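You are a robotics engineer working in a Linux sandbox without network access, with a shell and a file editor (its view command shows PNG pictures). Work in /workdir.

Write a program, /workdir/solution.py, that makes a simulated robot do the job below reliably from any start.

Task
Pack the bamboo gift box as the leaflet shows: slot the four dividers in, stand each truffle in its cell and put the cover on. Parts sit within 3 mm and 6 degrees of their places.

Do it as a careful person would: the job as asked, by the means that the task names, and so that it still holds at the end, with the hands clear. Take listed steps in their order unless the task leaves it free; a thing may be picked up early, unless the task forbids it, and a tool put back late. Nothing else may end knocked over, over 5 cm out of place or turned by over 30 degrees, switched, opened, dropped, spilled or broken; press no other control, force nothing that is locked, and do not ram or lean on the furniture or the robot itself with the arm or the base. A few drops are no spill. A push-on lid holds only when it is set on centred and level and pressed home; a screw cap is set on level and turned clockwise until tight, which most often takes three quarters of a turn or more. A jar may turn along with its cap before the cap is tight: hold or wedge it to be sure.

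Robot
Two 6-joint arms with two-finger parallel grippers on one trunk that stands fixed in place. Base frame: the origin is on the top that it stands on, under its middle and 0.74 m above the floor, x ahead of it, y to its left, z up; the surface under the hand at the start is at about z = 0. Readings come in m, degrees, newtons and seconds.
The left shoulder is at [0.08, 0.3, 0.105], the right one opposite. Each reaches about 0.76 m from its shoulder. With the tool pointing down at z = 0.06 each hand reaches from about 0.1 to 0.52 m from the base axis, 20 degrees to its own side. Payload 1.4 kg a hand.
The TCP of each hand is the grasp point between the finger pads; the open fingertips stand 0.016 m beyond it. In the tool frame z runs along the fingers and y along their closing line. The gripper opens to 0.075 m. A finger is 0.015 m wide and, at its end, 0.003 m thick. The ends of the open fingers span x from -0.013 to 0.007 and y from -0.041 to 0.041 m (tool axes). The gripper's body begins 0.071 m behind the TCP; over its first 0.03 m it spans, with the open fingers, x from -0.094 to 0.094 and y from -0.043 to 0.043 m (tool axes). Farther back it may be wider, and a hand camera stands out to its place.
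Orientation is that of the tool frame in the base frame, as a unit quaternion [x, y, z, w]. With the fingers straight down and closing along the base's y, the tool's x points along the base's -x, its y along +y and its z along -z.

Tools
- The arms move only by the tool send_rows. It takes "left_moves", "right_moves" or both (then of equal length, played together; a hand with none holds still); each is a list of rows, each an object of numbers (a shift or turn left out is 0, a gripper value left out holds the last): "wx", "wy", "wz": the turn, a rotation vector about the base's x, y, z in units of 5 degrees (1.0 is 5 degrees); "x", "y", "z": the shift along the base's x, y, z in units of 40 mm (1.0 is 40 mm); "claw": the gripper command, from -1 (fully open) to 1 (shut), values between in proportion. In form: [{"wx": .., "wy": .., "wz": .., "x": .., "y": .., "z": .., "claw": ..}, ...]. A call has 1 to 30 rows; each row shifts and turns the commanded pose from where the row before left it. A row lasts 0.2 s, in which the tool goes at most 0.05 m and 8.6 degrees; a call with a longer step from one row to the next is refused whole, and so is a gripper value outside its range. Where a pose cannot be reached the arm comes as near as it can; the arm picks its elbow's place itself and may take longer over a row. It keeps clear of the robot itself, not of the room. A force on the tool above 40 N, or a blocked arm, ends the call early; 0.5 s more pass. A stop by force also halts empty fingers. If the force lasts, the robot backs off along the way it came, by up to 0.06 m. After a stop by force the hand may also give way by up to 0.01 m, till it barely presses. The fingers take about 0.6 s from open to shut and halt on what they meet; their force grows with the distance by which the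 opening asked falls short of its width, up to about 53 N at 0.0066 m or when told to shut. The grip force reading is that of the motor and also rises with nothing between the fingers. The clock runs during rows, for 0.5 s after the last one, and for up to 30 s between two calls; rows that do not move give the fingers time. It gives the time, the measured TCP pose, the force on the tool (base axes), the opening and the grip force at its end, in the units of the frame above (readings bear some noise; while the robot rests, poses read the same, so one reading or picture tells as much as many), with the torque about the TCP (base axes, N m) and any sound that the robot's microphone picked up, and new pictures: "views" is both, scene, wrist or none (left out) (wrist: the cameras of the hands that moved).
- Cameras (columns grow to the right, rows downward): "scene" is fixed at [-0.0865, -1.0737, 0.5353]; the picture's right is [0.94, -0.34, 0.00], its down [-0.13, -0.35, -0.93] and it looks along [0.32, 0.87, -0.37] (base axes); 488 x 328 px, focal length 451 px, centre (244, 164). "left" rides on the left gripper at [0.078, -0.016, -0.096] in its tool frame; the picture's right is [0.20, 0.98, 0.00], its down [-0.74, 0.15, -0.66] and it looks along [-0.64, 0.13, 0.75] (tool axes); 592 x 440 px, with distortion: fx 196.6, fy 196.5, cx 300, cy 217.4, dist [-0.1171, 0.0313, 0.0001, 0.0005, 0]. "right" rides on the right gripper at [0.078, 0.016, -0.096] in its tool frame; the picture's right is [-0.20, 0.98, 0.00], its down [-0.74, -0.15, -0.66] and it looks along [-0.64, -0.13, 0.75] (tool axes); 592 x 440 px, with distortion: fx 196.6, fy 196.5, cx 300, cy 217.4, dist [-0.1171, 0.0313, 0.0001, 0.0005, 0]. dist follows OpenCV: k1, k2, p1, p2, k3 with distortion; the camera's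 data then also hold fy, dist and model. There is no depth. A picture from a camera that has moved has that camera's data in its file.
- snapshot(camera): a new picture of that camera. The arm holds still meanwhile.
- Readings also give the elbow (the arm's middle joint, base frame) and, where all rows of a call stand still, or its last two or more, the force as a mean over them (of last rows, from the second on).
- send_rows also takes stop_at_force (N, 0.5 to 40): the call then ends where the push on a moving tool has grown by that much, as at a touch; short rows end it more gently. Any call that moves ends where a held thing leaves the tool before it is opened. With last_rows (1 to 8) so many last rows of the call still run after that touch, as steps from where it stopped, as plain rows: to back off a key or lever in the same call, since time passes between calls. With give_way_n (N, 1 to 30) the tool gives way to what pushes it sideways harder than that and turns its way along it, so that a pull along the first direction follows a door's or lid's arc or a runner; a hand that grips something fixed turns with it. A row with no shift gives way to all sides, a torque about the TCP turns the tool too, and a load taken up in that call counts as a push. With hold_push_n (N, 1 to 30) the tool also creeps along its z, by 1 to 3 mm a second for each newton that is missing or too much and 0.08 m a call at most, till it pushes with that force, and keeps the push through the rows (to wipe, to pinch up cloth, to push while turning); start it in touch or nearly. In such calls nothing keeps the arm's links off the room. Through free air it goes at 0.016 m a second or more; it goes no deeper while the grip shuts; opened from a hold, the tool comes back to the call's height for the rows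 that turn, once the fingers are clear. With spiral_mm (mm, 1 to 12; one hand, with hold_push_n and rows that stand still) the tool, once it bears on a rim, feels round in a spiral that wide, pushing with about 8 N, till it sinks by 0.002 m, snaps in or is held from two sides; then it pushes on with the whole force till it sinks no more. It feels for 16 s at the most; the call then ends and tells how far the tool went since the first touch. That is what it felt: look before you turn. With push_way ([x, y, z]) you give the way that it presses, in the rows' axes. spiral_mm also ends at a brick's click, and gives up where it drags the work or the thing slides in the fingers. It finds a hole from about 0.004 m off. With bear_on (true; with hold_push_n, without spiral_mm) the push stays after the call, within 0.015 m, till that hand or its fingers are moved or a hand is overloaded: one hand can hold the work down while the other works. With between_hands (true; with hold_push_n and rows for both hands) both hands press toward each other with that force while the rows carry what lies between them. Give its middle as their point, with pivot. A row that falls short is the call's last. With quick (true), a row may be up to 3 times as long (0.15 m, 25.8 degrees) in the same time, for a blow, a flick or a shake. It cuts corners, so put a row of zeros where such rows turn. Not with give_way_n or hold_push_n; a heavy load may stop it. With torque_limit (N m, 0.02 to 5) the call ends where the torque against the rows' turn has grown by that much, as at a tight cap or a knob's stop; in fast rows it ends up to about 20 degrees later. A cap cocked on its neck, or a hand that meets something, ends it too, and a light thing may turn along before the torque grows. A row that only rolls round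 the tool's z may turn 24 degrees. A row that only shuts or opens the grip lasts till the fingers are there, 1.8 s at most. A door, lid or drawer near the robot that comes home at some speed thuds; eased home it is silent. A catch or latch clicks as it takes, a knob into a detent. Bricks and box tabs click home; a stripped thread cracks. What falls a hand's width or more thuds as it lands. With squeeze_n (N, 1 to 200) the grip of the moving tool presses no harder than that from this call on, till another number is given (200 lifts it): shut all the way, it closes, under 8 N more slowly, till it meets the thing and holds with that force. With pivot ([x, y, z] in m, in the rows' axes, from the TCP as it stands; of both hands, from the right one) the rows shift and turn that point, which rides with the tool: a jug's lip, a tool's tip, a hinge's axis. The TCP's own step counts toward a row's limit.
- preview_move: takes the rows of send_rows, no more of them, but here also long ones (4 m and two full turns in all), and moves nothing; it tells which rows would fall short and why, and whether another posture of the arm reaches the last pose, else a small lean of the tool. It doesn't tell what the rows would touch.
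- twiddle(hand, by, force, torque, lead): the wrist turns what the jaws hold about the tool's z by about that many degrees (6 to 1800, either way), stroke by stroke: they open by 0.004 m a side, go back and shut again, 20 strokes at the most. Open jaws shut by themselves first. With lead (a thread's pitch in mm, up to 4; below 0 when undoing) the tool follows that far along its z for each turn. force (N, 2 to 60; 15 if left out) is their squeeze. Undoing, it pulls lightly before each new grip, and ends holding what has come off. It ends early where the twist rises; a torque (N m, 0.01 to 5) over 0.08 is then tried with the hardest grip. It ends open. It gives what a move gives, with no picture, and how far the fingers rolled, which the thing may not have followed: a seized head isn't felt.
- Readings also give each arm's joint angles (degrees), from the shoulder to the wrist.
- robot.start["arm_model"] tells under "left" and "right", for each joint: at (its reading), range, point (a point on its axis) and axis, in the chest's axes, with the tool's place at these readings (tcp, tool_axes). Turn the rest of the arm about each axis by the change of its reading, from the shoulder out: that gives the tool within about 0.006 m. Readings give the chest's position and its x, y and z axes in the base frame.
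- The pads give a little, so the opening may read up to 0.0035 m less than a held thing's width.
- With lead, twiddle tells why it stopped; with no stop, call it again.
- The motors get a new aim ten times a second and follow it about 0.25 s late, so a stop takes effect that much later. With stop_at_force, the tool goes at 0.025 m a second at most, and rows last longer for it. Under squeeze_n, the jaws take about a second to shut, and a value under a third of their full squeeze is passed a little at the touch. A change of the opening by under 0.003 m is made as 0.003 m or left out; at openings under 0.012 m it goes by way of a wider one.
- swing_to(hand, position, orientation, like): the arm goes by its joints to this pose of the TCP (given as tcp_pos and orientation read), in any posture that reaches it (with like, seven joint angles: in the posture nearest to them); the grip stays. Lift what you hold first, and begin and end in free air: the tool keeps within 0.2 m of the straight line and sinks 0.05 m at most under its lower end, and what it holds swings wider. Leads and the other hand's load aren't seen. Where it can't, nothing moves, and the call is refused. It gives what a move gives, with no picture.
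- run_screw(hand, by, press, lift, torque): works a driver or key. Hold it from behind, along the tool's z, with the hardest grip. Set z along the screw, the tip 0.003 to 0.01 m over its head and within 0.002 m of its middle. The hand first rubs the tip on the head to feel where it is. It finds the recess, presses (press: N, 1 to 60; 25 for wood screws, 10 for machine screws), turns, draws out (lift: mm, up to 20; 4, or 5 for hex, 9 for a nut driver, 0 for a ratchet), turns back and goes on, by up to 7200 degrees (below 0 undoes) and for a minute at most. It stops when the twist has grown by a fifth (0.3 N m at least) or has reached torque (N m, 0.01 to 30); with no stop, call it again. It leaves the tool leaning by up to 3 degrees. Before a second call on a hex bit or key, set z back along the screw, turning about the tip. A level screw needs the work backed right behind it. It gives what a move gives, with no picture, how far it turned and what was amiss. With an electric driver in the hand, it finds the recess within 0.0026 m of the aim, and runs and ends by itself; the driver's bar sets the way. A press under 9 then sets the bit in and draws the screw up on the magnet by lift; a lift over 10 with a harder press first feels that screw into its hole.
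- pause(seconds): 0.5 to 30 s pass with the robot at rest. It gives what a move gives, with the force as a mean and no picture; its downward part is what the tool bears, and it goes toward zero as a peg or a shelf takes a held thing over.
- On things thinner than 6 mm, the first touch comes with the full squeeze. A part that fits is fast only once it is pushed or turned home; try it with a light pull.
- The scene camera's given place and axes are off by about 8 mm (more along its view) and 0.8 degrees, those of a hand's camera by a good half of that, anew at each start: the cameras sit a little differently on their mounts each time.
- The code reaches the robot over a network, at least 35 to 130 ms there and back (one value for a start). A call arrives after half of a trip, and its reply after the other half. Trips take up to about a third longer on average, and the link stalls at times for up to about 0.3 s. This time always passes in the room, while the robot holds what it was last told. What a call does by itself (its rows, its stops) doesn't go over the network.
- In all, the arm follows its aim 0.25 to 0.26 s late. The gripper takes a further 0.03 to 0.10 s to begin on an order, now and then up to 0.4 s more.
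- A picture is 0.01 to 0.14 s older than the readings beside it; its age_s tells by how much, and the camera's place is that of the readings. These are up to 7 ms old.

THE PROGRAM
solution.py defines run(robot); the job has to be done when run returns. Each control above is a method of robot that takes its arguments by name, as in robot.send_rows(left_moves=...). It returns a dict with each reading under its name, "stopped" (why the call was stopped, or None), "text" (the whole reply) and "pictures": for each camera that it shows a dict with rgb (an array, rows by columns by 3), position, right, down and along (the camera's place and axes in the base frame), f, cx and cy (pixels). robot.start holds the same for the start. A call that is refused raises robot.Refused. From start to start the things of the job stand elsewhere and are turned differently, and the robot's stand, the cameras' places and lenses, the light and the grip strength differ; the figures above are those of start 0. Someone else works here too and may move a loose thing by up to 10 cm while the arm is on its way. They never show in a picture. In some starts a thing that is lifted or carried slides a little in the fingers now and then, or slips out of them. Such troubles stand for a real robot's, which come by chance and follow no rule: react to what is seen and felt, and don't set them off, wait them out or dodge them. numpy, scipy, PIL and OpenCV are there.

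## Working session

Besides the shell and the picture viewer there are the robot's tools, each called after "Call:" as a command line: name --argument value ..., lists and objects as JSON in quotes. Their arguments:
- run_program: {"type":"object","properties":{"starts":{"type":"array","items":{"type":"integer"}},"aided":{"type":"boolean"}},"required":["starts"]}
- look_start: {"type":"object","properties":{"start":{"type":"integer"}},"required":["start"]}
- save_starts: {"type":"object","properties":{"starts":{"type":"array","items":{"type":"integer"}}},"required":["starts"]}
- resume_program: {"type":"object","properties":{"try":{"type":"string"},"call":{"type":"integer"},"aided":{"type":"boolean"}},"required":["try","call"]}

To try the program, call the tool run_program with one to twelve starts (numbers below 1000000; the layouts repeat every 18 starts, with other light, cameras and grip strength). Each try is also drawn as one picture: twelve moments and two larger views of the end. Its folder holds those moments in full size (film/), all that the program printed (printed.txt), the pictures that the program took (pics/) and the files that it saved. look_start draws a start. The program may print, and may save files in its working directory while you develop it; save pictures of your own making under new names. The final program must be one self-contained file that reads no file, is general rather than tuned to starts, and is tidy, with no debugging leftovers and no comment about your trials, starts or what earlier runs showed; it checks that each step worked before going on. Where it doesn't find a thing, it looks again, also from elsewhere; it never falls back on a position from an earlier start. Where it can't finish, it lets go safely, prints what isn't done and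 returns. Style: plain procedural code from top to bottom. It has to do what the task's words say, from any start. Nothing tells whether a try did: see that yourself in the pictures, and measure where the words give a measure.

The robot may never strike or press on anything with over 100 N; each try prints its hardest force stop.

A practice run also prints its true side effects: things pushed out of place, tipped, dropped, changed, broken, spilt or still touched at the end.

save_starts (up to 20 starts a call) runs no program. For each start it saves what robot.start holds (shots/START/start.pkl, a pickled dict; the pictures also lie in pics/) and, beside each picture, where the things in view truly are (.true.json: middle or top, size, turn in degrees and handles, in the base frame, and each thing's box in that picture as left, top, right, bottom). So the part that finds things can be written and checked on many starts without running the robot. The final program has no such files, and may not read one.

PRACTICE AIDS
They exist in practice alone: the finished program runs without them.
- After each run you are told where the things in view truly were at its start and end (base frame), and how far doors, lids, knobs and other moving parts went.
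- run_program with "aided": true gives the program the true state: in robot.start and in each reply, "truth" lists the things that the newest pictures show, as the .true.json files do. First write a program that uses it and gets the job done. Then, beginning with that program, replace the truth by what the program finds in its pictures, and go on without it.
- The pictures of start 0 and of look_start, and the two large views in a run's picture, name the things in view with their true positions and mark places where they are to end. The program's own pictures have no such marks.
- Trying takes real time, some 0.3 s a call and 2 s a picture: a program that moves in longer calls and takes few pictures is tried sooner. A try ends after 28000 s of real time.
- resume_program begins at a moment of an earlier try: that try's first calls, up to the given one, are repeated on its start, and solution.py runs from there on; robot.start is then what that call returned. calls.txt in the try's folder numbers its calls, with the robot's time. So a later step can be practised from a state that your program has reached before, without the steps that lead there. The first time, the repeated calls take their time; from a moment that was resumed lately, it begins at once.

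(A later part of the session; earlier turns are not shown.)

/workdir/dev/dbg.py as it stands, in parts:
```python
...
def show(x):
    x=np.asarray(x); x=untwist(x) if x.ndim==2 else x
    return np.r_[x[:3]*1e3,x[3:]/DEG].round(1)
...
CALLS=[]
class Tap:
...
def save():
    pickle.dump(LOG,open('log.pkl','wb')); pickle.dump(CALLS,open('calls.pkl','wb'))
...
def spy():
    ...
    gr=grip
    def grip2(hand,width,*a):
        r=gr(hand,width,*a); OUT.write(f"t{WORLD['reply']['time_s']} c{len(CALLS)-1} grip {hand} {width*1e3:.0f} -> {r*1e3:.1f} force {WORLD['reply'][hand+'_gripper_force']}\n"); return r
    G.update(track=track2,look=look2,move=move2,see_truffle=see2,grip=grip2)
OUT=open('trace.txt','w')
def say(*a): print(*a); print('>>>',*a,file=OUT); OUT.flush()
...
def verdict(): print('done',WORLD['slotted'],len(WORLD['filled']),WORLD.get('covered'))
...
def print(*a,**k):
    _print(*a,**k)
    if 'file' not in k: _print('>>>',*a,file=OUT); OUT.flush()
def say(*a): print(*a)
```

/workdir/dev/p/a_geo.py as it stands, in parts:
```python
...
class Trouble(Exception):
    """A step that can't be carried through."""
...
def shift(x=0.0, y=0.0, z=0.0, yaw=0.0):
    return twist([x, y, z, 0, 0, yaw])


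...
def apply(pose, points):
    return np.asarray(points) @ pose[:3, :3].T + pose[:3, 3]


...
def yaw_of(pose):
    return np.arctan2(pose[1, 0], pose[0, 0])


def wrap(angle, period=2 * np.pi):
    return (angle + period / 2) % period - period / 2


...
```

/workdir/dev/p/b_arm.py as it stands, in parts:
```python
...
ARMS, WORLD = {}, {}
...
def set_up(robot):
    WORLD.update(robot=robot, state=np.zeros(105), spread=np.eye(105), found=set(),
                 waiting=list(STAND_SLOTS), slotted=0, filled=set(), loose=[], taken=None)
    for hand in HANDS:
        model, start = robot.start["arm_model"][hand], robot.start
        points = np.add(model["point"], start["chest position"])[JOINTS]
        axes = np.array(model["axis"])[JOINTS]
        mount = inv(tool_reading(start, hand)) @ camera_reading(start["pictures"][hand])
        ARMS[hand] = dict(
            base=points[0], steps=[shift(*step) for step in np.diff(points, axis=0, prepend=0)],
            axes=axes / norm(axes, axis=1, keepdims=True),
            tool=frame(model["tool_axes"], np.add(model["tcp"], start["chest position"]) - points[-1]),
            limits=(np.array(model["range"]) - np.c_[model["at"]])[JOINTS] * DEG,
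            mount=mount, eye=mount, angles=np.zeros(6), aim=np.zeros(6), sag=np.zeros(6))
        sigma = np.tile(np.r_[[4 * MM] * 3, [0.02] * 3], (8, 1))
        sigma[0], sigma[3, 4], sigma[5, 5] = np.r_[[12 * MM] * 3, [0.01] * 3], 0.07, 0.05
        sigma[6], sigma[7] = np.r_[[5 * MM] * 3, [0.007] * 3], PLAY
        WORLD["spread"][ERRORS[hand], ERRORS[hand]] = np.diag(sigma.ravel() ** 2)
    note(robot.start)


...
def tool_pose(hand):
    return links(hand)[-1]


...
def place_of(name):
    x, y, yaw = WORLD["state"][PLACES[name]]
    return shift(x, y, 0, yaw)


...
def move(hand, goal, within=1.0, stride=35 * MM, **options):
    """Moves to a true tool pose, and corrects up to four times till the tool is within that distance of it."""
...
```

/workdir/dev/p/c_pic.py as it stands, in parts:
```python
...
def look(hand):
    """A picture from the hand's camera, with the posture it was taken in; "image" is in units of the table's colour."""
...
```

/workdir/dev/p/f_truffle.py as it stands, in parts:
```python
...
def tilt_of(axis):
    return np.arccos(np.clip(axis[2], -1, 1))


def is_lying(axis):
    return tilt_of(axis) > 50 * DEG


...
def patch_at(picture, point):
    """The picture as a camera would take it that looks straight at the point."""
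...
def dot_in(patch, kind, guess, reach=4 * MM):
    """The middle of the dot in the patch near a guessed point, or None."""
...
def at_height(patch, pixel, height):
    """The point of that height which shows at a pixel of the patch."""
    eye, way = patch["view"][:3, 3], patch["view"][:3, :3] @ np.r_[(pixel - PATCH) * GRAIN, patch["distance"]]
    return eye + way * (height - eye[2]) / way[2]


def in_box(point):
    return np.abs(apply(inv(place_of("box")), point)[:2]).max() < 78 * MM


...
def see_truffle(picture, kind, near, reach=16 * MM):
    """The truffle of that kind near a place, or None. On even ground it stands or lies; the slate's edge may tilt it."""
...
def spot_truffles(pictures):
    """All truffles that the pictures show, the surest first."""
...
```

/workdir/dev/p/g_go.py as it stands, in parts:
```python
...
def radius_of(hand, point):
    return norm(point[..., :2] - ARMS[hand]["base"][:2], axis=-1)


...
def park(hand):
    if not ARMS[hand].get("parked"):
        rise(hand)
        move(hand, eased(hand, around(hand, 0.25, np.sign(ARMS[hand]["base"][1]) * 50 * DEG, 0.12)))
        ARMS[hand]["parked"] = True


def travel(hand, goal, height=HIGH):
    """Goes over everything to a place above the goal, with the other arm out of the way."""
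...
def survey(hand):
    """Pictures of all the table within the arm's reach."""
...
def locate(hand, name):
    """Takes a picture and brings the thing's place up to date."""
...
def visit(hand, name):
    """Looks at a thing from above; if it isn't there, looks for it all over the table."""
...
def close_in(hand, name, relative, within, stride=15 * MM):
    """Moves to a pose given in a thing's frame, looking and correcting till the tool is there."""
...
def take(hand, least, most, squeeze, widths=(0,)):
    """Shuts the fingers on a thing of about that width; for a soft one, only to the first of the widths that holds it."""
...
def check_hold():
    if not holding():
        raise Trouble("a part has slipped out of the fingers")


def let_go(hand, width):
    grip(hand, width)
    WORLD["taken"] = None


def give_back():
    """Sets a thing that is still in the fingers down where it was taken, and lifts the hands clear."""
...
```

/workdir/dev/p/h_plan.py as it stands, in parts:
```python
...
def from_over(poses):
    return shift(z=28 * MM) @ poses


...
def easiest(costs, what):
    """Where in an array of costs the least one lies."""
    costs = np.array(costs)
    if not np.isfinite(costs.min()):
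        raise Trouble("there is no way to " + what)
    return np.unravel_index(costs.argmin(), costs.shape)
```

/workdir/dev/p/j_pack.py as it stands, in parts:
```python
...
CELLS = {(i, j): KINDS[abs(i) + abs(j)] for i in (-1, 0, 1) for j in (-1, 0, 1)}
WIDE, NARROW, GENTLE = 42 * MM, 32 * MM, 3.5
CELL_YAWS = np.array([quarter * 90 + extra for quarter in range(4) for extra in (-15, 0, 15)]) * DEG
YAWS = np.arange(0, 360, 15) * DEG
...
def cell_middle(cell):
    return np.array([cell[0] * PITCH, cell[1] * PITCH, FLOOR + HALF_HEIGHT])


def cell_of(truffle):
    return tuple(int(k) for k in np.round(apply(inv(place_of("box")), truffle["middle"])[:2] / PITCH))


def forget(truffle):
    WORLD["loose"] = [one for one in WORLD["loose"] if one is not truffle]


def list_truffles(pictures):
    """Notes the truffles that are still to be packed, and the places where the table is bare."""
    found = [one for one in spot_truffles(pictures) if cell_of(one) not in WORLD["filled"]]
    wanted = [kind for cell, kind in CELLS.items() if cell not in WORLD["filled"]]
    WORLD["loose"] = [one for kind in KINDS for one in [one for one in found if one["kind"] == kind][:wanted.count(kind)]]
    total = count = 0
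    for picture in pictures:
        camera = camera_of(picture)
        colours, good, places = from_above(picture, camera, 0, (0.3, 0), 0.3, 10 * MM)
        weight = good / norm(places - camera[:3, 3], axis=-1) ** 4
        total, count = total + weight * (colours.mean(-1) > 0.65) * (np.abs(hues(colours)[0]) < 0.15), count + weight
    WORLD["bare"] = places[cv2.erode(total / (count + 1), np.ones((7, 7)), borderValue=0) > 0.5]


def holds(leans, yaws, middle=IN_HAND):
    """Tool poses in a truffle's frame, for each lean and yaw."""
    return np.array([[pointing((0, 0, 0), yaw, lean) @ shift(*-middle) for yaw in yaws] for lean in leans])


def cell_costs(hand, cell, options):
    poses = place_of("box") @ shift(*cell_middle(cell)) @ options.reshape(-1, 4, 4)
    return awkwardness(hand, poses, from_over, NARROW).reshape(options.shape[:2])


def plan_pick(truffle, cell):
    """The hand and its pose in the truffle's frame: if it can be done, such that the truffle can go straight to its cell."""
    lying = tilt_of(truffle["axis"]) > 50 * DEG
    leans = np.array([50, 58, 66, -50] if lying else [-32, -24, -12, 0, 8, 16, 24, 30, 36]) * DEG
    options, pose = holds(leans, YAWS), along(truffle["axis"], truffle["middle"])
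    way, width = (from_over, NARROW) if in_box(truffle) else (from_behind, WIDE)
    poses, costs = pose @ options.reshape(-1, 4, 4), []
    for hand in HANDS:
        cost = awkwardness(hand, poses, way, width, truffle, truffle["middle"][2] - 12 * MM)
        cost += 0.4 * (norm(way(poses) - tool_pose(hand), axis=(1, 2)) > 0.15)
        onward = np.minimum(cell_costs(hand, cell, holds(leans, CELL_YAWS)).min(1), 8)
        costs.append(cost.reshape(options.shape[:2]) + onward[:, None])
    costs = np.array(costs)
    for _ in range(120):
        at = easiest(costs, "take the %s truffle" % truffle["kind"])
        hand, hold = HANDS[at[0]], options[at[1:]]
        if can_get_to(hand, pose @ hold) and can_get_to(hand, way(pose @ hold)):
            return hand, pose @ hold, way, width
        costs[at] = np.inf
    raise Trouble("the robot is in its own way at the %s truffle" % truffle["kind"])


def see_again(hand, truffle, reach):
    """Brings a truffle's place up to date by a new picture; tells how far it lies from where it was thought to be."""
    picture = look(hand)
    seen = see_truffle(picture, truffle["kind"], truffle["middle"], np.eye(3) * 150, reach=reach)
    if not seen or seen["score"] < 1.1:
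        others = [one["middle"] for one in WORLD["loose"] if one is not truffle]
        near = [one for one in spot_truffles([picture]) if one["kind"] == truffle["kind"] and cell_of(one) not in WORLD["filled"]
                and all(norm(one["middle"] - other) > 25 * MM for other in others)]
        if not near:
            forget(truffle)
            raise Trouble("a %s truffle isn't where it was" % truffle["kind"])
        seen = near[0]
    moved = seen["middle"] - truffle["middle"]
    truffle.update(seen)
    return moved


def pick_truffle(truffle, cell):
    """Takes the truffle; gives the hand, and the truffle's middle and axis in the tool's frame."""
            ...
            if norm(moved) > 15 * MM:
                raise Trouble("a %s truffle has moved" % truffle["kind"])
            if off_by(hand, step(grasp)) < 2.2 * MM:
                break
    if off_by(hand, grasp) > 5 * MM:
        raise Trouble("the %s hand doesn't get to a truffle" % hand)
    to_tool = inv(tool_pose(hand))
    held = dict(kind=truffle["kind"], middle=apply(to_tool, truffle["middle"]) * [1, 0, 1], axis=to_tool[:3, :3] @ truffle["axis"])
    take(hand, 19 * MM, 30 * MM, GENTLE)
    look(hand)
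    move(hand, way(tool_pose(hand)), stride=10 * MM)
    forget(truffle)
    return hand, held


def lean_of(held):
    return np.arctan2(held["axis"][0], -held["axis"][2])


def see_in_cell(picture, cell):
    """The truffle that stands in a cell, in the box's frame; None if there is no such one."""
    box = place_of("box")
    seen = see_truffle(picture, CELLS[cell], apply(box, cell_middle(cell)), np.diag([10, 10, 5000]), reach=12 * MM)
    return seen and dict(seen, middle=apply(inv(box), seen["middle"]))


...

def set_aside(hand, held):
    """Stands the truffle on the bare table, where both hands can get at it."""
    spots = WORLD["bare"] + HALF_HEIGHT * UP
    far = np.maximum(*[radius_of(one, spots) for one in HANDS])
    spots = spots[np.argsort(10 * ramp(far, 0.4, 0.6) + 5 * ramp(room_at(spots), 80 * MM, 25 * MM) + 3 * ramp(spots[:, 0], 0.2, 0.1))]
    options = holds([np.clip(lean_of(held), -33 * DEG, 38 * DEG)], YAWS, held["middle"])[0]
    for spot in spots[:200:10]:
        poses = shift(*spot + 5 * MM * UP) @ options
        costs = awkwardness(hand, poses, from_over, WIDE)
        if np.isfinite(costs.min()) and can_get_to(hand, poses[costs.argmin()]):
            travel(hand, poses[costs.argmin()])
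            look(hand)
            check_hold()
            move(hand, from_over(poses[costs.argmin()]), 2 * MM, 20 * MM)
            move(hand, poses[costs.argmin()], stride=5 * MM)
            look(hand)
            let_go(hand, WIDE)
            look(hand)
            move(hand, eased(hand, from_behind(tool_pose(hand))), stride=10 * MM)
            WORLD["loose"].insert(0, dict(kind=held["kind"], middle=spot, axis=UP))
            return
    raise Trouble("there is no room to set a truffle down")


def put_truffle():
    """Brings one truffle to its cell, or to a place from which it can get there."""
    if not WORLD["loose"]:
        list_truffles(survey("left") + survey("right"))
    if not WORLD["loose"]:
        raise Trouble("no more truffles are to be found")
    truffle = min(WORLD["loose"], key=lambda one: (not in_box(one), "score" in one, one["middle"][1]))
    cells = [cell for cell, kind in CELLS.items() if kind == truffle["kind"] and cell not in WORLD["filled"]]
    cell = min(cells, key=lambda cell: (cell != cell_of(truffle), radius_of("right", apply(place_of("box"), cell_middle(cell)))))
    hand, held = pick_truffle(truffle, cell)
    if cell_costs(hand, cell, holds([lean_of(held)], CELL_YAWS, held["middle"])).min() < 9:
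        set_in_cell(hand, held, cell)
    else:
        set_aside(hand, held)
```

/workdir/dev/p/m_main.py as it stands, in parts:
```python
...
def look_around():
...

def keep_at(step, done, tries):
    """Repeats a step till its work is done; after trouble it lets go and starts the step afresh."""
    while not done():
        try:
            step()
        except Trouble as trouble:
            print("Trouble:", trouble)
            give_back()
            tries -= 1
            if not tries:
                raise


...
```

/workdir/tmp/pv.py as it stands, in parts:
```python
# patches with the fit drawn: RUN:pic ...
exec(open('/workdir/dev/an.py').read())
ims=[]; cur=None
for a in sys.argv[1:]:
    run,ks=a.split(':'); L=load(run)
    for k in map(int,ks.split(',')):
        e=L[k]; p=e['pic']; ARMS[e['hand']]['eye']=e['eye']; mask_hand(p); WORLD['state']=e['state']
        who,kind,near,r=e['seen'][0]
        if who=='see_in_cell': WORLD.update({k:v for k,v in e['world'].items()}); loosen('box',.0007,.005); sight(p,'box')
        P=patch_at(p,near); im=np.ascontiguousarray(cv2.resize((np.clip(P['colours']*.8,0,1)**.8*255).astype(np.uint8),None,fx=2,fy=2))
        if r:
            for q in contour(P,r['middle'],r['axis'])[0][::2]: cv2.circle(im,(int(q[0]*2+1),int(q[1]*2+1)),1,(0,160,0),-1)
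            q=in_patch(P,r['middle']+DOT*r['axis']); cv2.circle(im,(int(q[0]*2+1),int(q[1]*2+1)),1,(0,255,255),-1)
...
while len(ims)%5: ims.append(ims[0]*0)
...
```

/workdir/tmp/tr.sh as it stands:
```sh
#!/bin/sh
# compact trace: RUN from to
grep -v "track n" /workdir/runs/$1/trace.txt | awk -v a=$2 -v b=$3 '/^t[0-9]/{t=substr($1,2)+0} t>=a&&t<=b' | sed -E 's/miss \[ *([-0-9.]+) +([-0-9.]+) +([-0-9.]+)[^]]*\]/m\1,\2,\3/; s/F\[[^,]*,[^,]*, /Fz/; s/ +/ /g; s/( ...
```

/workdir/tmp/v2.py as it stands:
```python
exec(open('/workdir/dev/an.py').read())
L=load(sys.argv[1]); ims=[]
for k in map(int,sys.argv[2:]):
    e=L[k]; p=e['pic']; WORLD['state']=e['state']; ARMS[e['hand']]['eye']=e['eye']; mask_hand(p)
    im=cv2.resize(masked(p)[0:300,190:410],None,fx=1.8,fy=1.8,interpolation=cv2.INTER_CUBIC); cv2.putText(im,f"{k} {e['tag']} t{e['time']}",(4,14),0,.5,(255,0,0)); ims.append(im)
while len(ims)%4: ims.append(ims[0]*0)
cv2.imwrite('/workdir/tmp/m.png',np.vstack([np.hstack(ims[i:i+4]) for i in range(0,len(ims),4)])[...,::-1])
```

```bash
cd /workdir/dev; cat p/e_find.py; cat an.py plan_test.py; cat tmp/tr.sh tmp/v2.py tmp/pv.py
```

```text
# ---------------------------------------------------------------- finding box, stand, cover and leaflet

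CELL = 3 * MM


def solids(name):
    """A thing's blocks, with all that stands in it by now."""
    if name == "cover":
        return COVER
    if name == "stand":
        return STAND + [strip_block(y, STAND_TOP - STRIP_HEIGHT) for y in WORLD["waiting"]]
    strips = [turned([strip_block((k % 2 - 0.5) * PITCH, FLOOR)], [k // 2])[0] for k in range(WORLD["slotted"])]
    places = [np.array(cell)[:, None] * PITCH / MM + (-12, 12) for cell in WORLD["filled"]]
    return BOX + strips + [block(x, y, (8, 34), OTHER) for x, y in places]


def evidence(name, colours):
    """From -1 to 1: how much colours look like that thing's."""
    warm, red = hues(colours)
    bright = colours.mean(-1)
    if name == "cover":
        return 2 * ramp(warm - 1.6 * red, 0.05, 0.3) * ramp(warm, 0.15, 0.4) * (bright > 0.12) - 1
    if name == "leaflet":
        return 2 * ramp(-warm, 0.04, 0.12) * ramp(bright, 0.7, 0.9) - 1
    return 2 * ramp(red, 0.1, 0.2) * ramp(warm, 0.2, 0.4) * (bright > 0.12) - 1


def template(name, yaw):
    """Weights for the evidence round a thing's middle (the leaflet: the middle of its foot), seen from above."""
    steps = np.arange(-85, 86) * CELL if name == "leaflet" else np.arange(-50, 51) * CELL
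    x, y = (apply(shift(yaw=-yaw), np.stack(np.meshgrid(steps, steps, 0), -1))[:, :, 0, :2] / MM).transpose(2, 0, 1)
    side = np.maximum(abs(x), abs(y))
    if name == "box":
        inside, outside = side < 86, (side > 94) & (side < 112)
    elif name == "cover":
        inside, outside = abs(side - 82) < 4, abs(abs(side - 82) - 14) < 4
    elif name == "stand":
        inside = (abs(abs(x) - 50) < 7) & (abs(y) < 68) | (abs(x) < 50) & (abs(y) < 4)
        outside = (abs(abs(abs(x) - 50) - 22) < 9) & (abs(y) < 68) & (abs(y) > 12) | (abs(x) < 60) & (abs(abs(y) - 84) < 8)
    else:
        inside = (x > 0) & (x < 15) & (abs(y) < 210)
        outside = (x < 0) & (x > -20) & (abs(y) < 240) | (x > 0) & (x < 15) & (abs(abs(y) - 228) < 14)
    return (inside / inside.sum() - outside / outside.sum()).astype(np.float32) / 2


def search(name, pictures):
    """The likeliest places (score, x, y, yaw) of a thing in pictures."""
    height = {"box": 17 * MM, "stand": 15 * MM, "cover": COVER_TOP, "leaflet": 0}[name]
    total = count = 0
    for picture in pictures:
        camera = camera_of(picture)
        colours, good, places = from_above(picture, camera, height, (0.35, 0), 0.66, CELL)
        weight = good / norm(places - camera[:3, 3], axis=-1) ** 4
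        total, count = total + weight * evidence(name, colours), count + weight
    seen = (total / (count + 10)).astype(np.float32)
    yaws = {"stand": np.arange(0, 180, 5), "leaflet": np.arange(-45, 46, 2)}.get(name, np.arange(0, 90, 4)) * DEG
    scores = np.array([cv2.filter2D(seen, -1, template(name, yaw), borderType=cv2.BORDER_CONSTANT) for yaw in yaws])
    best, found = scores.max(0), []
    for _ in range(3):
        at = np.unravel_index(best.argmax(), best.shape)
        found.append((best[at], *places[at][:2], yaws[scores[:, at[0], at[1]].argmax()]))
        best[norm(places - places[at], axis=-1) < 0.03] = -1
    return found


def sight(picture, name, spread=None):
    """Fits a thing near where it is expected; if it is there, the filter learns from that."""
    guess, slope = expect(picture, name)
    expected = slope @ WORLD["spread"] @ slope.T
    seen, support, weight = track(picture, guess, solids(name), 2 * expected if spread is None else spread(guess, expected))
    if support < 0.5:
        return False
    surprise = untwist(inv(guess) @ seen)
    if surprise @ inv(expected + inv(weight + np.eye(6))) @ surprise > 25:
        loosen(name, 20 * MM, 10 * DEG)
    learn(picture, name, seen, weight)
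    return True


def spread_after_search(guess, expected):
    """A search fixes the thing's turn and the line of sight to it."""
    way = inv(guess)[:3, 3] / norm(guess[:3, 3])
    known = np.diag([0, 0, 0, 0, 0, (4 * DEG) ** -2])
    known[:3, :3] = (np.eye(3) - np.outer(way, way)) / (7 * MM) ** 2
    return inv(inv(2 * expected) + known)


def discover(pictures, name):
    """Looks for a thing anywhere in these pictures."""
    state, spread, where = WORLD["state"], WORLD["spread"], PLACES[name]
    candidates = [(*found, k) for k, one in enumerate(pictures) for found in search(name, [one])]
    for score, x, y, yaw, k in sorted(candidates, reverse=True)[:4]:
        WORLD["state"], WORLD["spread"] = state.copy(), spread.copy()
        WORLD["state"][where] = x, y, state[where][2] + wrap(yaw - state[where][2], np.pi / (1 if name == "stand" else 2))
        WORLD["spread"][where] = WORLD["spread"][:, where] = 0
        loosen(name, 0.1, 0.5)
        if score > 0.12 and sight(pictures[k], name, spread_after_search):
            WORLD["found"].add(name)
            return True
    WORLD["state"], WORLD["spread"] = state, spread
    return False


def shown(picture, name):
    """The share of a thing that should be in the picture and near enough."""
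    points = apply(expect(picture, name)[0], outline(np.array(solids(name)), 20 * MM)[0])
    return np.mean(in_view(picture, points)[1] & (norm(points, axis=1) < 0.42))


def study(pictures, name):
    """Learns a thing's place, and the arm's errors, from all pictures that show it."""
    pictures = sorted(pictures, key=lambda one: -shown(one, name))
    if not (name in WORLD["found"] and sight(pictures[0], name)) and not discover(pictures, name):
        return False
    for picture in sorted(pictures, key=lambda one: -shown(one, name))[1:]:
        if shown(picture, name) > 0.45:
            renew_play(picture["hand"])
            sight(picture, name)
    return True


def find_leaflet(pictures):
    """The leaflet leans back; its z runs up the sheet from the middle of its foot."""
    _, x, y, yaw = search("leaflet", pictures)[0]
    WORLD["leaflet"] = shift(x, y, 0, yaw) @ twist([0, 0, 0, 0, 25 * DEG, 0])


def behind_leaflet(eye, points):
    eye, points = apply(inv(WORLD["leaflet"]), eye), apply(inv(WORLD["leaflet"]), points)
    crossing = eye + (points - eye) * np.clip(eye[0] / (eye[0] - points[..., :1] + 1e-9), 0, 1)
    return (points[..., 0] > -8 * MM) & (np.abs(crossing[..., 1]) < 0.225)
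import sys,pickle,glob; sys.path.insert(0,'/workdir/dev')
from mont import mont
import numpy as np
np.set_printoptions(precision=1, suppress=True, linewidth=200)
for f in sorted(glob.glob('/workdir/dev/p/[a-y]_*.py')): exec(compile(open(f).read(),f,'exec'))
def log(run): return pickle.load(open(glob.glob(f'/workdir/runs/{run}*/log.pkl')[0],'rb'))
def show(x):
    x=np.asarray(x); x=untwist(x) if x.ndim==2 else x
    return np.r_[x[:3]*1e3,x[3:]/DEG].round(1)
def crop(im,uv,r):
    u,v=np.round(uv).astype(int); return cv2.copyMakeBorder(im,200,200,200,200,0)[max(v+200-r,0):v+200+r,max(u+200-r,0):u+200+r]
def load(run):
    """set the library up on a recorded run; returns the log with pictures in the library's form"""
    C=pickle.load(open(glob.glob(f'/workdir/runs/{run}*/calls.pkl')[0],'rb'))
    class R: start=C[0][2]
    set_up(R); L=log(run)
    for e in L:
        if 'pic' in e: e['pic'].update(hand=e['hand'],angles=e['angles'],width=e['width']); prepare(e['pic'])
    return L
def masked(p,sc=1):
    im=(255*(p['rgb']/255.)**.7).astype(np.uint8); m=p['mask'].astype(np.uint8); im[m!=cv2.erode(m,np.ones((3,3)))]=(0,255,0); return im
def scatter(x,y,c=None,W=240,H=200,xr=None,yr=None,t=''):
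    im=np.full((H,W,3),255,np.uint8); xr=xr or (min(x),max(x)); yr=yr or (min(y),max(y))
    f=lambda a,b:(int((a-xr[0])/(xr[1]-xr[0])*(W-10)+5),int(H-5-(b-yr[0])/(yr[1]-yr[0])*(H-10)))
    cv2.line(im,f(xr[0],0),f(xr[1],0),(150,)*3); cv2.line(im,f(0,yr[0]),f(0,yr[1]),(150,)*3); im[0]=im[:,0]=0
    for i,(a,b) in enumerate(zip(x,y)): k=i/len(x) if c is None else c[i]; cv2.circle(im,f(a,b),2,(int(255*k),0,int(255*(1-k))),-1)
    cv2.putText(im,t+' y%.2f..%.2f'%yr,(30,12),0,.4,(0,0,0)); return im
import sys,time; sys.path.insert(0,'/workdir/tmp')
exec(open('/workdir/dev/an.py').read())
from lay import LAY
def test(s,boxshift=(0,0)):
    T=LAY[s]; G=globals(); out=[]
    class R:
        class Refused(Exception): pass
        start=pickle.load(open(f'/workdir/shots/{s}/start.pkl','rb'))
        def __init__(s): s.r={k:v for k,v in s.start.items() if k!='pictures'}; s.r['text']=''; s.r['stopped']=None; s.n=0
        def send_rows(s,left_moves=None,right_moves=None,**k):
            s.n+=1
            for h,rows in(('left',left_moves),('right',right_moves)):
                for w in rows or []:
                    d=np.array([w.get(a,0) for a in'xyz'])*.04; t=np.array([w.get('w'+a,0) for a in'xyz'])*5
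                    assert np.linalg.norm(d)<=.05 and np.linalg.norm(t)<=8.6 and len(rows)<=30
                    s.r[h+'_tcp_pos']=s.r[h+'_tcp_pos']+d; s.r[h+'_orientation']=(Rotation.from_rotvec(t,degrees=True)*Rotation.from_quat(s.r[h+'_orientation'])).as_quat()
                    if 'claw' in w: s.r[h+'_grip_width']=.0375*(1-w['claw']) if w['claw']<1 else WORLD['taken']['least']+.002
            return dict(s.r)
        def preview_move(s,**k): return {'text':''}
    WORLD.clear(); r=R(); set_up(r); FRICTION[:]=0
    g=lambda n:[t for t in T if n in t['name']]
    b,c,D=g('gift')[0],g('cover')[0],g('notched')
    WORLD['state'][96:]=[*np.add(b['centre'][:2],boxshift),b['yaw']*DEG,*np.mean([d['centre'][:2] for d in D],0),D[0]['yaw']*DEG,*c['centre'][:2],c['yaw']*DEG]
    WORLD['leaflet']=shift(.525,0,0)@twist([0,0,0,0,25*DEG,0])
    WORLD['loose']=[dict(kind=t['name'].split()[0],middle=np.array(t['centre']),axis=axis_for(t['tilt']*DEG,t['yaw']*DEG),score=2) for t in g('truffle')]
    n=len(WORLD['loose']); P=np.stack(np.meshgrid(np.arange(.03,.5,.01),np.arange(-.3,.3,.01),0),-1).reshape(-1,3)
    for sl in g('slate'): P=P[np.abs(apply(inv(shift(*sl['centre'],sl['yaw']*DEG)),P)[:,:2]).max(1)>.125]
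    WORLD['bare']=P; looks=[0]
    def lk(*a): looks[0]+=1
    def sa(h,t,r): lk(); t['score']=2; return np.zeros(3)
    tk=G.setdefault('take0',take); lg=G.setdefault('let0',let_go)
    def desc(h): p=tool_pose(h); return '%d/%d'%(np.arccos(-p[2,2])/DEG,ARMS[h]['angles'][5]/DEG)
    def take2(h,*a): out.append(' '+h[0]+desc(h)); return tk(h,*a)
    def let2(h,w): out.append('>'+desc(h)+('' if WORLD['taken']['least']<.015 or in_box(dict(middle=tool_pose(h)[:3,3])) else '*')); return lg(h,w)
    G.update(look=lk,locate=lk,see_again=sa,see_in_cell=lambda p,c:dict(middle=cell_middle(c),axis=UP),held_cover=lambda p,h,s:h,take=take2,let_go=let2)
    t0=time.time()
    try:
        keep_at(put_divider, lambda: WORLD["slotted"] == 4, 1); out.append(' |')
        keep_at(put_truffle, lambda: len(WORLD["filled"]) == n or len(out)>70, 1); out.append(' |')
        keep_at(put_cover, lambda: WORLD.get("covered"), 1)
    except Trouble as e: out.append(' FAIL')
    return f'{s} calls{r.n} looks{looks[0]} {time.time()-t0:.0f}s'+''.join(out)
if __name__=='__main__':
    from multiprocessing import Pool
    with Pool(4) as p:
        for l in p.imap(test,[int(a) for a in sys.argv[1:]] or [s for s in LAY if LAY[s]]): print(l)cat: tmp/tr.sh: No such file or directory
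cat: tmp/v2.py: No such file or directory
cat: tmp/pv.py: No such file or directory
```

View /workdir/start0/pics/000_scene.png

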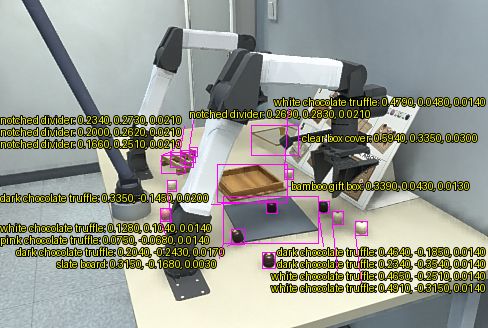

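```bash
cd /workdir/dev; python - <<'E'
import re
s=open('p/j_pack.py').read()
s=s.replace('WIDE, NARROW, GENTLE = 42 * MM, 32 * MM, 3.5\n','WIDE, NARROW, GENTLE_WIDTHS = 41 * MM, 31 * MM, np.array([23.3, 21, 18.5]) * MM\n')
s=s.replace('''    found = [one for one in spot_truffles(pictures) if cell_of(one) not in WORLD["filled"]]
''','''    found = [one for one in spot_truffles(pictures) if cell_of(one) not in WORLD["filled"]]
    found.sort(key=lambda one: 0.25 * failures_at(one) - one["score"])
''')
s=s.replace('''def list_truffles(pictures):''','''def failures_at(truffle):
    return sum(norm(truffle["middle"] - place) < 20 * MM for place in WORLD["failed"])


def list_truffles(pictures):''')
s=s.replace('''    lying = tilt_of(truffle["axis"]) > 50 * DEG
    leans = np.array([50, 58, 66, -50] if lying else''','''    leans = np.array([50, 58, 66, -50] if is_lying(truffle["axis"]) else''')
s=s.replace('if in_box(truffle) else','if in_box(truffle["middle"]) else')
s=s.replace('truffle["middle"], np.eye(3) * 150, reach=reach)','truffle["middle"], reach)')
s=s.replace('''            forget(truffle)
            raise Trouble("a %s truffle isn't''','''            raise Trouble("a %s truffle isn't''')
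s=s.replace('take(hand, 19 * MM, 30 * MM, GENTLE)\n    look(hand)','take(hand, 17 * MM, 30 * MM, 2, GENTLE_WIDTHS)\n    look(hand)')
a=s.index('def see_in_cell'); b=s.index('def set_aside')
s=s[:a]+'''def dot_off(picture, cell):
    """How far the dot of the truffle that stands in a cell is from the cell's middle; nil if it doesn't show."""
    top = apply(place_of("box"), cell_middle(cell) + DOT * UP)
    patch = patch_at(picture, top)
    dot = dot_in(patch, CELLS[cell], top, 7 * MM)
    return np.zeros(2) if dot is None else (apply(inv(place_of("box")), at_height(patch, dot, top[2])) - cell_middle(cell))[:2]


def see_in_cell(picture, cell):
    """The truffle in a cell, or None, and how far it is from standing in the cell's middle."""
    middle = apply(place_of("box"), cell_middle(cell))
    seen = see_truffle(picture, CELLS[cell], middle, 12 * MM)
    return seen, norm((seen["middle"] - middle)[:2]) if seen and tilt_of(seen["axis"]) < 10 * DEG else np.inf


def set_in_cell(hand, held, cell):
    """Stands the truffle in its cell, and shifts it till it is in the middle."""
    options = holds([lean_of(held)], CELL_YAWS, held["middle"])
    goal = shift(*cell_middle(cell)) @ options[easiest(cell_costs(hand, cell, options), "reach the cell")]
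    travel(hand, place_of("box") @ goal)
    locate(hand, "box")
    close_in(hand, "box", shift(z=30 * MM) @ goal, 1.5 * MM)
    for _ in range(4):
        check_hold()
        close_in(hand, "box", shift(z=4 * MM) @ goal, 0.7 * MM, 6 * MM)
        move(hand, place_of("box") @ shift(z=-1.5 * MM) @ goal, stride=2 * MM)
        off = dot_off(locate(hand, "box"), cell)
        if norm(off) < 1.2 * MM:
            break
        goal[:2, 3] = (inv(place_of("box")) @ tool_pose(hand))[:2, 3] - off
    let_go(hand, NARROW)
    see_in_cell(locate(hand, "box"), cell)
    move(hand, from_over(tool_pose(hand)), stride=8 * MM)
    seen, off = see_in_cell(locate(hand, "box"), cell)
    if not seen:
        raise Trouble("a %s truffle isn't to be seen in its cell" % held["kind"])
    if off < min(1.7 + 0.3 * failures_at(seen), 2.6) * MM:
        WORLD["filled"].add(cell)
    else:
        WORLD["failed"].append(seen["middle"])
        WORLD["loose"].insert(0, seen)


'''+s[b:]
a=s.index('def put_truffle')
s=s[:a]+'''def check_cells():
    """Looks at all the cells with each hand; where neither shows a truffle in place, the cell counts as open again."""
    offs = []
    for hand in HANDS:
        picture = visit(hand, "box")
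        offs.append([see_in_cell(picture, cell)[1] for cell in CELLS])
    WORLD["filled"] = {cell for cell, off in zip(CELLS, np.min(offs, 0)) if off < 2.8 * MM}


def put_truffle():
    """Brings one truffle to its cell, or to a place from which it can get there."""
    if not WORLD["loose"]:
        list_truffles(survey("left") + survey("right") + [visit("right", "box")])
    if not WORLD["loose"]:
        raise Trouble("no more truffles are to be found")
    truffle = min(WORLD["loose"], key=lambda one: (not in_box(one["middle"]), failures_at(one), "score" in one, one["middle"][1]))
    cells = [cell for cell, kind in CELLS.items() if kind == truffle["kind"] and cell not in WORLD["filled"]]
    cell = min(cells, key=lambda cell: (cell != cell_of(truffle), radius_of("right", apply(place_of("box"), cell_middle(cell)))))
    try:
        hand, held = pick_truffle(truffle, cell)
        if cell_costs(hand, cell, holds([lean_of(held)], CELL_YAWS, held["middle"])).min() < 9:
            set_in_cell(hand, held, cell)
        else:
            set_aside(hand, held)
    except Trouble:
        WORLD["failed"].append(truffle["middle"])
        WORLD["loose"] = []
        raise
    if len(WORLD["filled"]) == len(CELLS):
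        check_cells()
'''
open('p/j_pack.py','w').write(s)
s=open('p/b_arm.py').read()
s=s.replace('loose=[], taken=None)','loose=[], failed=[], taken=None, covered=False)')
open('p/b_arm.py','w').write(s)
s=open('p/m_main.py').read()
a=s.index('def keep_at')
s=s[:a]+'''def keep_at(step, done, turns):
    """Repeats a step till its work is done; after trouble it lets go and starts the step afresh."""
    for _ in range(turns):
        try:
            step()
        except Trouble as trouble:
            print("Trouble:", trouble)
            give_back()
        if done():
            return
    raise Trouble("there was too much trouble")


def job():
    look_around()
    keep_at(put_divider, lambda: WORLD["slotted"] == 4, 7)
    keep_at(put_truffle, lambda: len(WORLD["filled"]) == len(CELLS), 20)
    keep_at(put_cover, lambda: WORLD["covered"], 2)
    for hand in HANDS:
        park(hand)
'''
open('p/m_main.py','w').write(s)
s=open('dbg.py').read()
s=s.replace('''    def grip2(hand,width,*a):
        r=gr(hand,width,*a); OUT.write(f"t{WORLD['reply']['time_s']} c{len(CALLS)-1} grip {hand} {width*1e3:.0f} -> {r*1e3:.1f} force {WORLD['reply'][hand+'_gripper_force']}\\n"); return r
''','''    def grip2(hand,width,**k):
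        gr(hand,width,**k); OUT.write(f"t{WORLD['reply']['time_s']} c{len(CALLS)-1} grip {hand} {width*1e3:.0f} -> {ARMS[hand]['width']*1e3:.1f} force {WORLD['reply'][hand+'_gripper_force']}\\n")
    do,sc=dot_off,see_in_cell
    def do2(picture,cell):
        r=do(picture,cell); OUT.write(f"   dot_off {cell} pic{picture.get('id')} {r*1e3} true {true_off(cell)}\\n"); return r
    def sc2(picture,cell):
        r=sc(picture,cell); OUT.write(f"   in_cell {cell} pic{picture.get('id')} off {r[1]*1e3:.1f} {(apply(inv(place_of('box')),r[0]['middle'])-cell_middle(cell))*1e3 if r[0] else None} true {true_off(cell)}\\n"); return r
    G.update(dot_off=do2,see_in_cell=sc2)
''')
s+='''
def true_off(cell):
    T=WORLD['truth']
    if not T: return None
    b=[t for t in T if 'gift' in t['name']]; u=[t for t in T if 'truffle' in t['name']]
    if not b or not u: return None
    yaw=b[0]['yaw']*DEG; yaw=yaw_of(place_of('box'))+wrap(yaw-yaw_of(place_of('box')),np.pi/2)
    B=shift(*b[0]['centre'][:2],0,yaw); d=[apply(inv(B),t['centre'])-cell_middle(cell) for t in u]; k=np.argmin(norm(d,axis=1))
    return f"{d[k]*1e3} tilt {u[k].get('tilt')}"
'''
open('dbg.py','w').write(s)
E
cat > e9.py <<'E'
def run(robot):
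    set_up(Tap(robot)); spy()
    try:
        look_around(); keep_at(put_cover, lambda: WORLD["covered"], 1)
        for hand in HANDS: park(hand)
    except Trouble as e: say('GAVE UP',e)
    finally: save()
    verdict()
E
./mk dbg e9; cat ../tmp/tr.sh ../tmp/v2.py ../tmp/pv.py; cat mont.py
```

```text
#!/bin/sh
# compact trace: RUN from to
grep -v "track n" /workdir/runs/$1/trace.txt | awk -v a=$2 -v b=$3 '/^t[0-9]/{t=substr($1,2)+0} t>=a&&t<=b' | sed -E 's/miss \[ *([-0-9.]+) +([-0-9.]+) +([-0-9.]+)[^]]*\]/m\1,\2,\3/; s/F\[[^,]*,[^,]*, /Fz/; s/ +/ /g; s/(left|right) x/x/' | cut -c1-120
exec(open('/workdir/dev/an.py').read())
L=load(sys.argv[1]); ims=[]
for k in map(int,sys.argv[2:]):
    e=L[k]; p=e['pic']; WORLD['state']=e['state']; ARMS[e['hand']]['eye']=e['eye']; mask_hand(p)
    im=cv2.resize(masked(p)[0:300,190:410],None,fx=1.8,fy=1.8,interpolation=cv2.INTER_CUBIC); cv2.putText(im,f"{k} {e['tag']} t{e['time']}",(4,14),0,.5,(255,0,0)); ims.append(im)
while len(ims)%4: ims.append(ims[0]*0)
cv2.imwrite('/workdir/tmp/m.png',np.vstack([np.hstack(ims[i:i+4]) for i in range(0,len(ims),4)])[...,::-1])
# patches with the fit drawn: RUN:pic ...
exec(open('/workdir/dev/an.py').read())
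ims=[]; cur=None
for a in sys.argv[1:]:
    run,ks=a.split(':'); L=load(run)
    for k in map(int,ks.split(',')):
        e=L[k]; p=e['pic']; ARMS[e['hand']]['eye']=e['eye']; mask_hand(p); WORLD['state']=e['state']
        who,kind,near,r=e['seen'][0]
        if who=='see_in_cell': WORLD.update({k:v for k,v in e['world'].items()}); loosen('box',.0007,.005); sight(p,'box')
        P=patch_at(p,near); im=np.ascontiguousarray(cv2.resize((np.clip(P['colours']*.8,0,1)**.8*255).astype(np.uint8),None,fx=2,fy=2))
        if r:
            for q in contour(P,r['middle'],r['axis'])[0][::2]: cv2.circle(im,(int(q[0]*2+1),int(q[1]*2+1)),1,(0,160,0),-1)
            q=in_patch(P,r['middle']+DOT*r['axis']); cv2.circle(im,(int(q[0]*2+1),int(q[1]*2+1)),1,(0,255,255),-1)
        cv2.putText(im,f"{k} {tilt_of(r['axis'])/DEG if r else -1:.0f}",(4,14),0,.5,(255,0,0)); ims.append(im)
while len(ims)%5: ims.append(ims[0]*0)
cv2.imwrite('/workdir/tmp/m.png',np.vstack([np.hstack(ims[i:i+5]) for i in range(0,len(ims),5)])[...,::-1])
import sys,pickle,numpy as np,cv2
from PIL import Image
def mont(ims,cols,path='/workdir/tmp/a.png',scale=1,labels=None):
    ims=[cv2.resize(np.ascontiguousarray(i),None,fx=scale,fy=scale,interpolation=cv2.INTER_CUBIC if scale>1 else cv2.INTER_AREA) for i in ims]
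    H=max(i.shape[0] for i in ims); W=max(i.shape[1] for i in ims)
    out=np.zeros((H*((len(ims)+cols-1)//cols),W*cols,3),np.uint8)
    for k,i in enumerate(ims):
        if i.ndim==2: i=np.dstack([i]*3)
        i=i.copy(); cv2.putText(i,str(labels[k] if labels else k),(3,16),0,.55,(255,0,0),2)
        out[k//cols*H:k//cols*H+i.shape[0],k%cols*W:k%cols*W+i.shape[1]]=i
    Image.fromarray(out).save(path)
def pics(run,cam):
    L=pickle.load(open(f'/workdir/runs/{run}/log.pkl','rb'))
    return [(t,r,r['pictures'][cam]) for t,r,c in L if cam in r.get('pictures',{})]
```

Call:
run_program --starts '[0,1,7]' --aided true

```text
start 0: the program ran to its end; ended at 84 s after 50 calls; force stops 0; side effects: none; picture: runs/024_start0/film.png
truly, at the start (base frame, m): bamboo gift box middle [0.339, 0.043, 0.013], turned -87.0 degrees; notched divider middle [0.166, 0.251, 0.021], turned -73.0 degrees; notched divider middle [0.2, 0.262, 0.021], turned -73.0 degrees; notched divider middle [0.234, 0.273, 0.021], turned -73.0 degrees; notched divider middle [0.269, 0.283, 0.021], turned -73.0 degrees; dark chocolate truffle middle [0.204, -0.243, 0.017], turned -31.0 degrees; dark chocolate truffle middle [0.464, -0.185, 0.014], turned 113.0 degrees; dark chocolate truffle middle [0.234, -0.354, 0.014], turned -91.0 degrees; dark chocolate truffle middle [0.335, -0.145, 0.02], turned 39.0 degrees; white chocolate truffle middle [0.479, 0.048, 0.014], turned 141.0 degrees; white chocolate truffle middle [0.128, 0.104, 0.014], turned 115.0 degrees; white chocolate truffle middle [0.465, -0.251, 0.014], turned -39.0 degrees; white chocolate truffle middle [0.491, -0.315, 0.014], turned 110.0 degrees; pink chocolate truffle middle [0.075, -0.068,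 0.014], turned -19.0 degrees; clear box cover middle [0.594, 0.335, 0.03], turned 100.0 degrees; slate board middle [0.315, -0.168, 0.003], turned -95.0 degrees
truly, at the end (base frame, m): bamboo gift box middle [0.339, 0.043, 0.013], turned -87.0 degrees; notched divider middle [0.166, 0.251, 0.021], turned -73.0 degrees; notched divider middle [0.269, 0.283, 0.021], turned -73.0 degrees; dark chocolate truffle middle [0.204, -0.243, 0.017], turned -31.0 degrees; dark chocolate truffle middle [0.234, -0.354, 0.014], turned -91.0 degrees; dark chocolate truffle middle [0.335, -0.145, 0.02], turned 39.0 degrees; white chocolate truffle middle [0.479, 0.048, 0.014], turned 141.0 degrees; white chocolate truffle middle [0.465, -0.251, 0.014], turned -39.0 degrees; white chocolate truffle middle [0.491, -0.315, 0.014], turned 110.0 degrees; pink chocolate truffle middle [0.075, -0.068, 0.014], turned -19.0 degrees; clear box cover middle [0.594, 0.335, 0.03], turned 100.0 degrees; slate board middle [0.315, -0.168, 0.003], turned -95.0 degrees; leaflet middle [0.635, -0.018, 0.133], turned -86.0 degrees; divider stand middle [0.217, 0.267, 0.01], turned -73.0 degrees
Trouble: the cover is not to be seen
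GAVE UP there was too much trouble
done 0 0 False

start 1: the program ran to its end; ended at 73 s after 39 calls; force stops 0; side effects: none; picture: runs/024_start1/film.png
truly, at the start (base frame, m): bamboo gift box middle [0.219, -0.056, 0.013], turned -92.0 degrees; notched divider middle [0.155, 0.186, 0.021], turned -95.0 degrees; notched divider middle [0.191, 0.183, 0.021], turned -95.0 degrees; notched divider middle [0.227, 0.179, 0.021], turned -95.0 degrees; notched divider middle [0.262, 0.176, 0.021], turned -95.0 degrees; dark chocolate truffle middle [0.171, -0.232, 0.014], turned -12.0 degrees; dark chocolate truffle middle [0.376, -0.084, 0.014], turned 92.0 degrees; dark chocolate truffle middle [0.462, -0.107, 0.014], turned 56.0 degrees; white chocolate truffle middle [0.399, 0.003, 0.014], turned -58.0 degrees; white chocolate truffle middle [0.397, -0.223, 0.02], turned -114.0 degrees; white chocolate truffle middle [0.432, -0.416, 0.014], turned -113.0 degrees; white chocolate truffle middle [0.491, -0.244, 0.014], turned 83.0 degrees; pink chocolate truffle middle [0.362, -0.301, 0.02], turned -130.0 degrees; clear box cover middle [0.496, 0.253, 0.03], turned 103.0 degrees; slate board middle [0.333, -0.27, 0.003], turned -90.0 degrees; divider stand middle [0.209, 0.181, 0.01], turned -95.0 degrees
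truly, at the end (base frame, m): bamboo gift box middle [0.219, -0.056, 0.013], turned -92.0 degrees; notched divider middle [0.155, 0.186, 0.021], turned -95.0 degrees; notched divider middle [0.191, 0.183, 0.021], turned -95.0 degrees; notched divider middle [0.227, 0.179, 0.021], turned -95.0 degrees; notched divider middle [0.262, 0.176, 0.021], turned -95.0 degrees; dark chocolate truffle middle [0.148, -0.404, 0.014], turned 137.0 degrees; dark chocolate truffle middle [0.171, -0.232, 0.014], turned -12.0 degrees; dark chocolate truffle middle [0.376, -0.084, 0.014], turned 92.0 degrees; dark chocolate truffle middle [0.462, -0.107, 0.014], turned 56.0 degrees; white chocolate truffle middle [0.399, 0.003, 0.014], turned -58.0 degrees; white chocolate truffle middle [0.397, -0.223, 0.02], turned -114.0 degrees; white chocolate truffle middle [0.432, -0.416, 0.014], turned -113.0 degrees; white chocolate truffle middle [0.491, -0.244, 0.014], turned 83.0 degrees; pink chocolate truffle middle [0.362, -0.301, 0.02], turned -130.0 degrees; clear box cover middle [0.506, 0.184, 0.03], turned 104.0 degrees; slate board middle [0.333, -0.27, 0.003], turned -90.0 degrees
Trouble: the cover has moved
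GAVE UP there was too much trouble
done 0 0 False

start 7: the program ran to its end; ended at 112 s after 73 calls; force stops 0; side effects: none; picture: runs/024_start7/film.png
truly, at the start (base frame, m): bamboo gift box middle [0.237, 0.145, 0.013], turned -91.0 degrees; notched divider middle [0.189, 0.39, 0.021], turned -115.0 degrees; notched divider middle [0.222, 0.374, 0.021], turned -115.0 degrees; notched divider middle [0.254, 0.359, 0.021], turned -115.0 degrees; notched divider middle [0.287, 0.344, 0.021], turned -115.0 degrees; dark chocolate truffle middle [0.412, 0.046, 0.014], turned -88.0 degrees; dark chocolate truffle middle [0.1, -0.081, 0.014], turned 89.0 degrees; dark chocolate truffle middle [0.405, -0.183, 0.014], turned 153.0 degrees; dark chocolate truffle middle [0.395, -0.129, 0.014], turned -151.0 degrees; white chocolate truffle middle [0.301, -0.168, 0.02], turned -12.0 degrees; white chocolate truffle middle [0.266, 0.012, 0.014], turned -44.0 degrees; white chocolate truffle middle [0.362, 0.137, 0.014], turned 58.0 degrees; white chocolate truffle middle [0.336, -0.045, 0.02], turned 162.0 degrees; pink chocolate truffle middle [0.223, -0.199, 0.02], turned -158.0 degrees; clear box cover middle [0.459, 0.386, 0.03], turned 156.0 degrees; divider stand middle [0.238, 0.367, 0.01], turned -115.0 degrees
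truly, at the end (base frame, m): bamboo gift box middle [0.237, 0.145, 0.013], turned -91.0 degrees; notched divider middle [0.189, 0.39, 0.021], turned -115.0 degrees; notched divider middle [0.222, 0.374, 0.021], turned -115.0 degrees; notched divider middle [0.254, 0.359, 0.021], turned -115.0 degrees; notched divider middle [0.287, 0.344, 0.021], turned -115.0 degrees; dark chocolate truffle middle [0.412, 0.046, 0.014], turned -88.0 degrees; dark chocolate truffle middle [0.1, -0.081, 0.014], turned 89.0 degrees; dark chocolate truffle middle [0.405, -0.183, 0.014], turned 153.0 degrees; dark chocolate truffle middle [0.395, -0.129, 0.014], turned -151.0 degrees; white chocolate truffle middle [0.301, -0.168, 0.02], turned -12.0 degrees; white chocolate truffle middle [0.266, 0.012, 0.014], turned -44.0 degrees; white chocolate truffle middle [0.362, 0.137, 0.014], turned 58.0 degrees; white chocolate truffle middle [0.336, -0.045, 0.02], turned 162.0 degrees; pink chocolate truffle middle [0.223, -0.199, 0.02], turned -158.0 degrees; clear box cover middle [0.236, 0.145, 0.038], turned 180.0 degrees; divider stand middle [0.238, 0.367, 0.01], turned -115.0 degrees
done 0 0 True
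```

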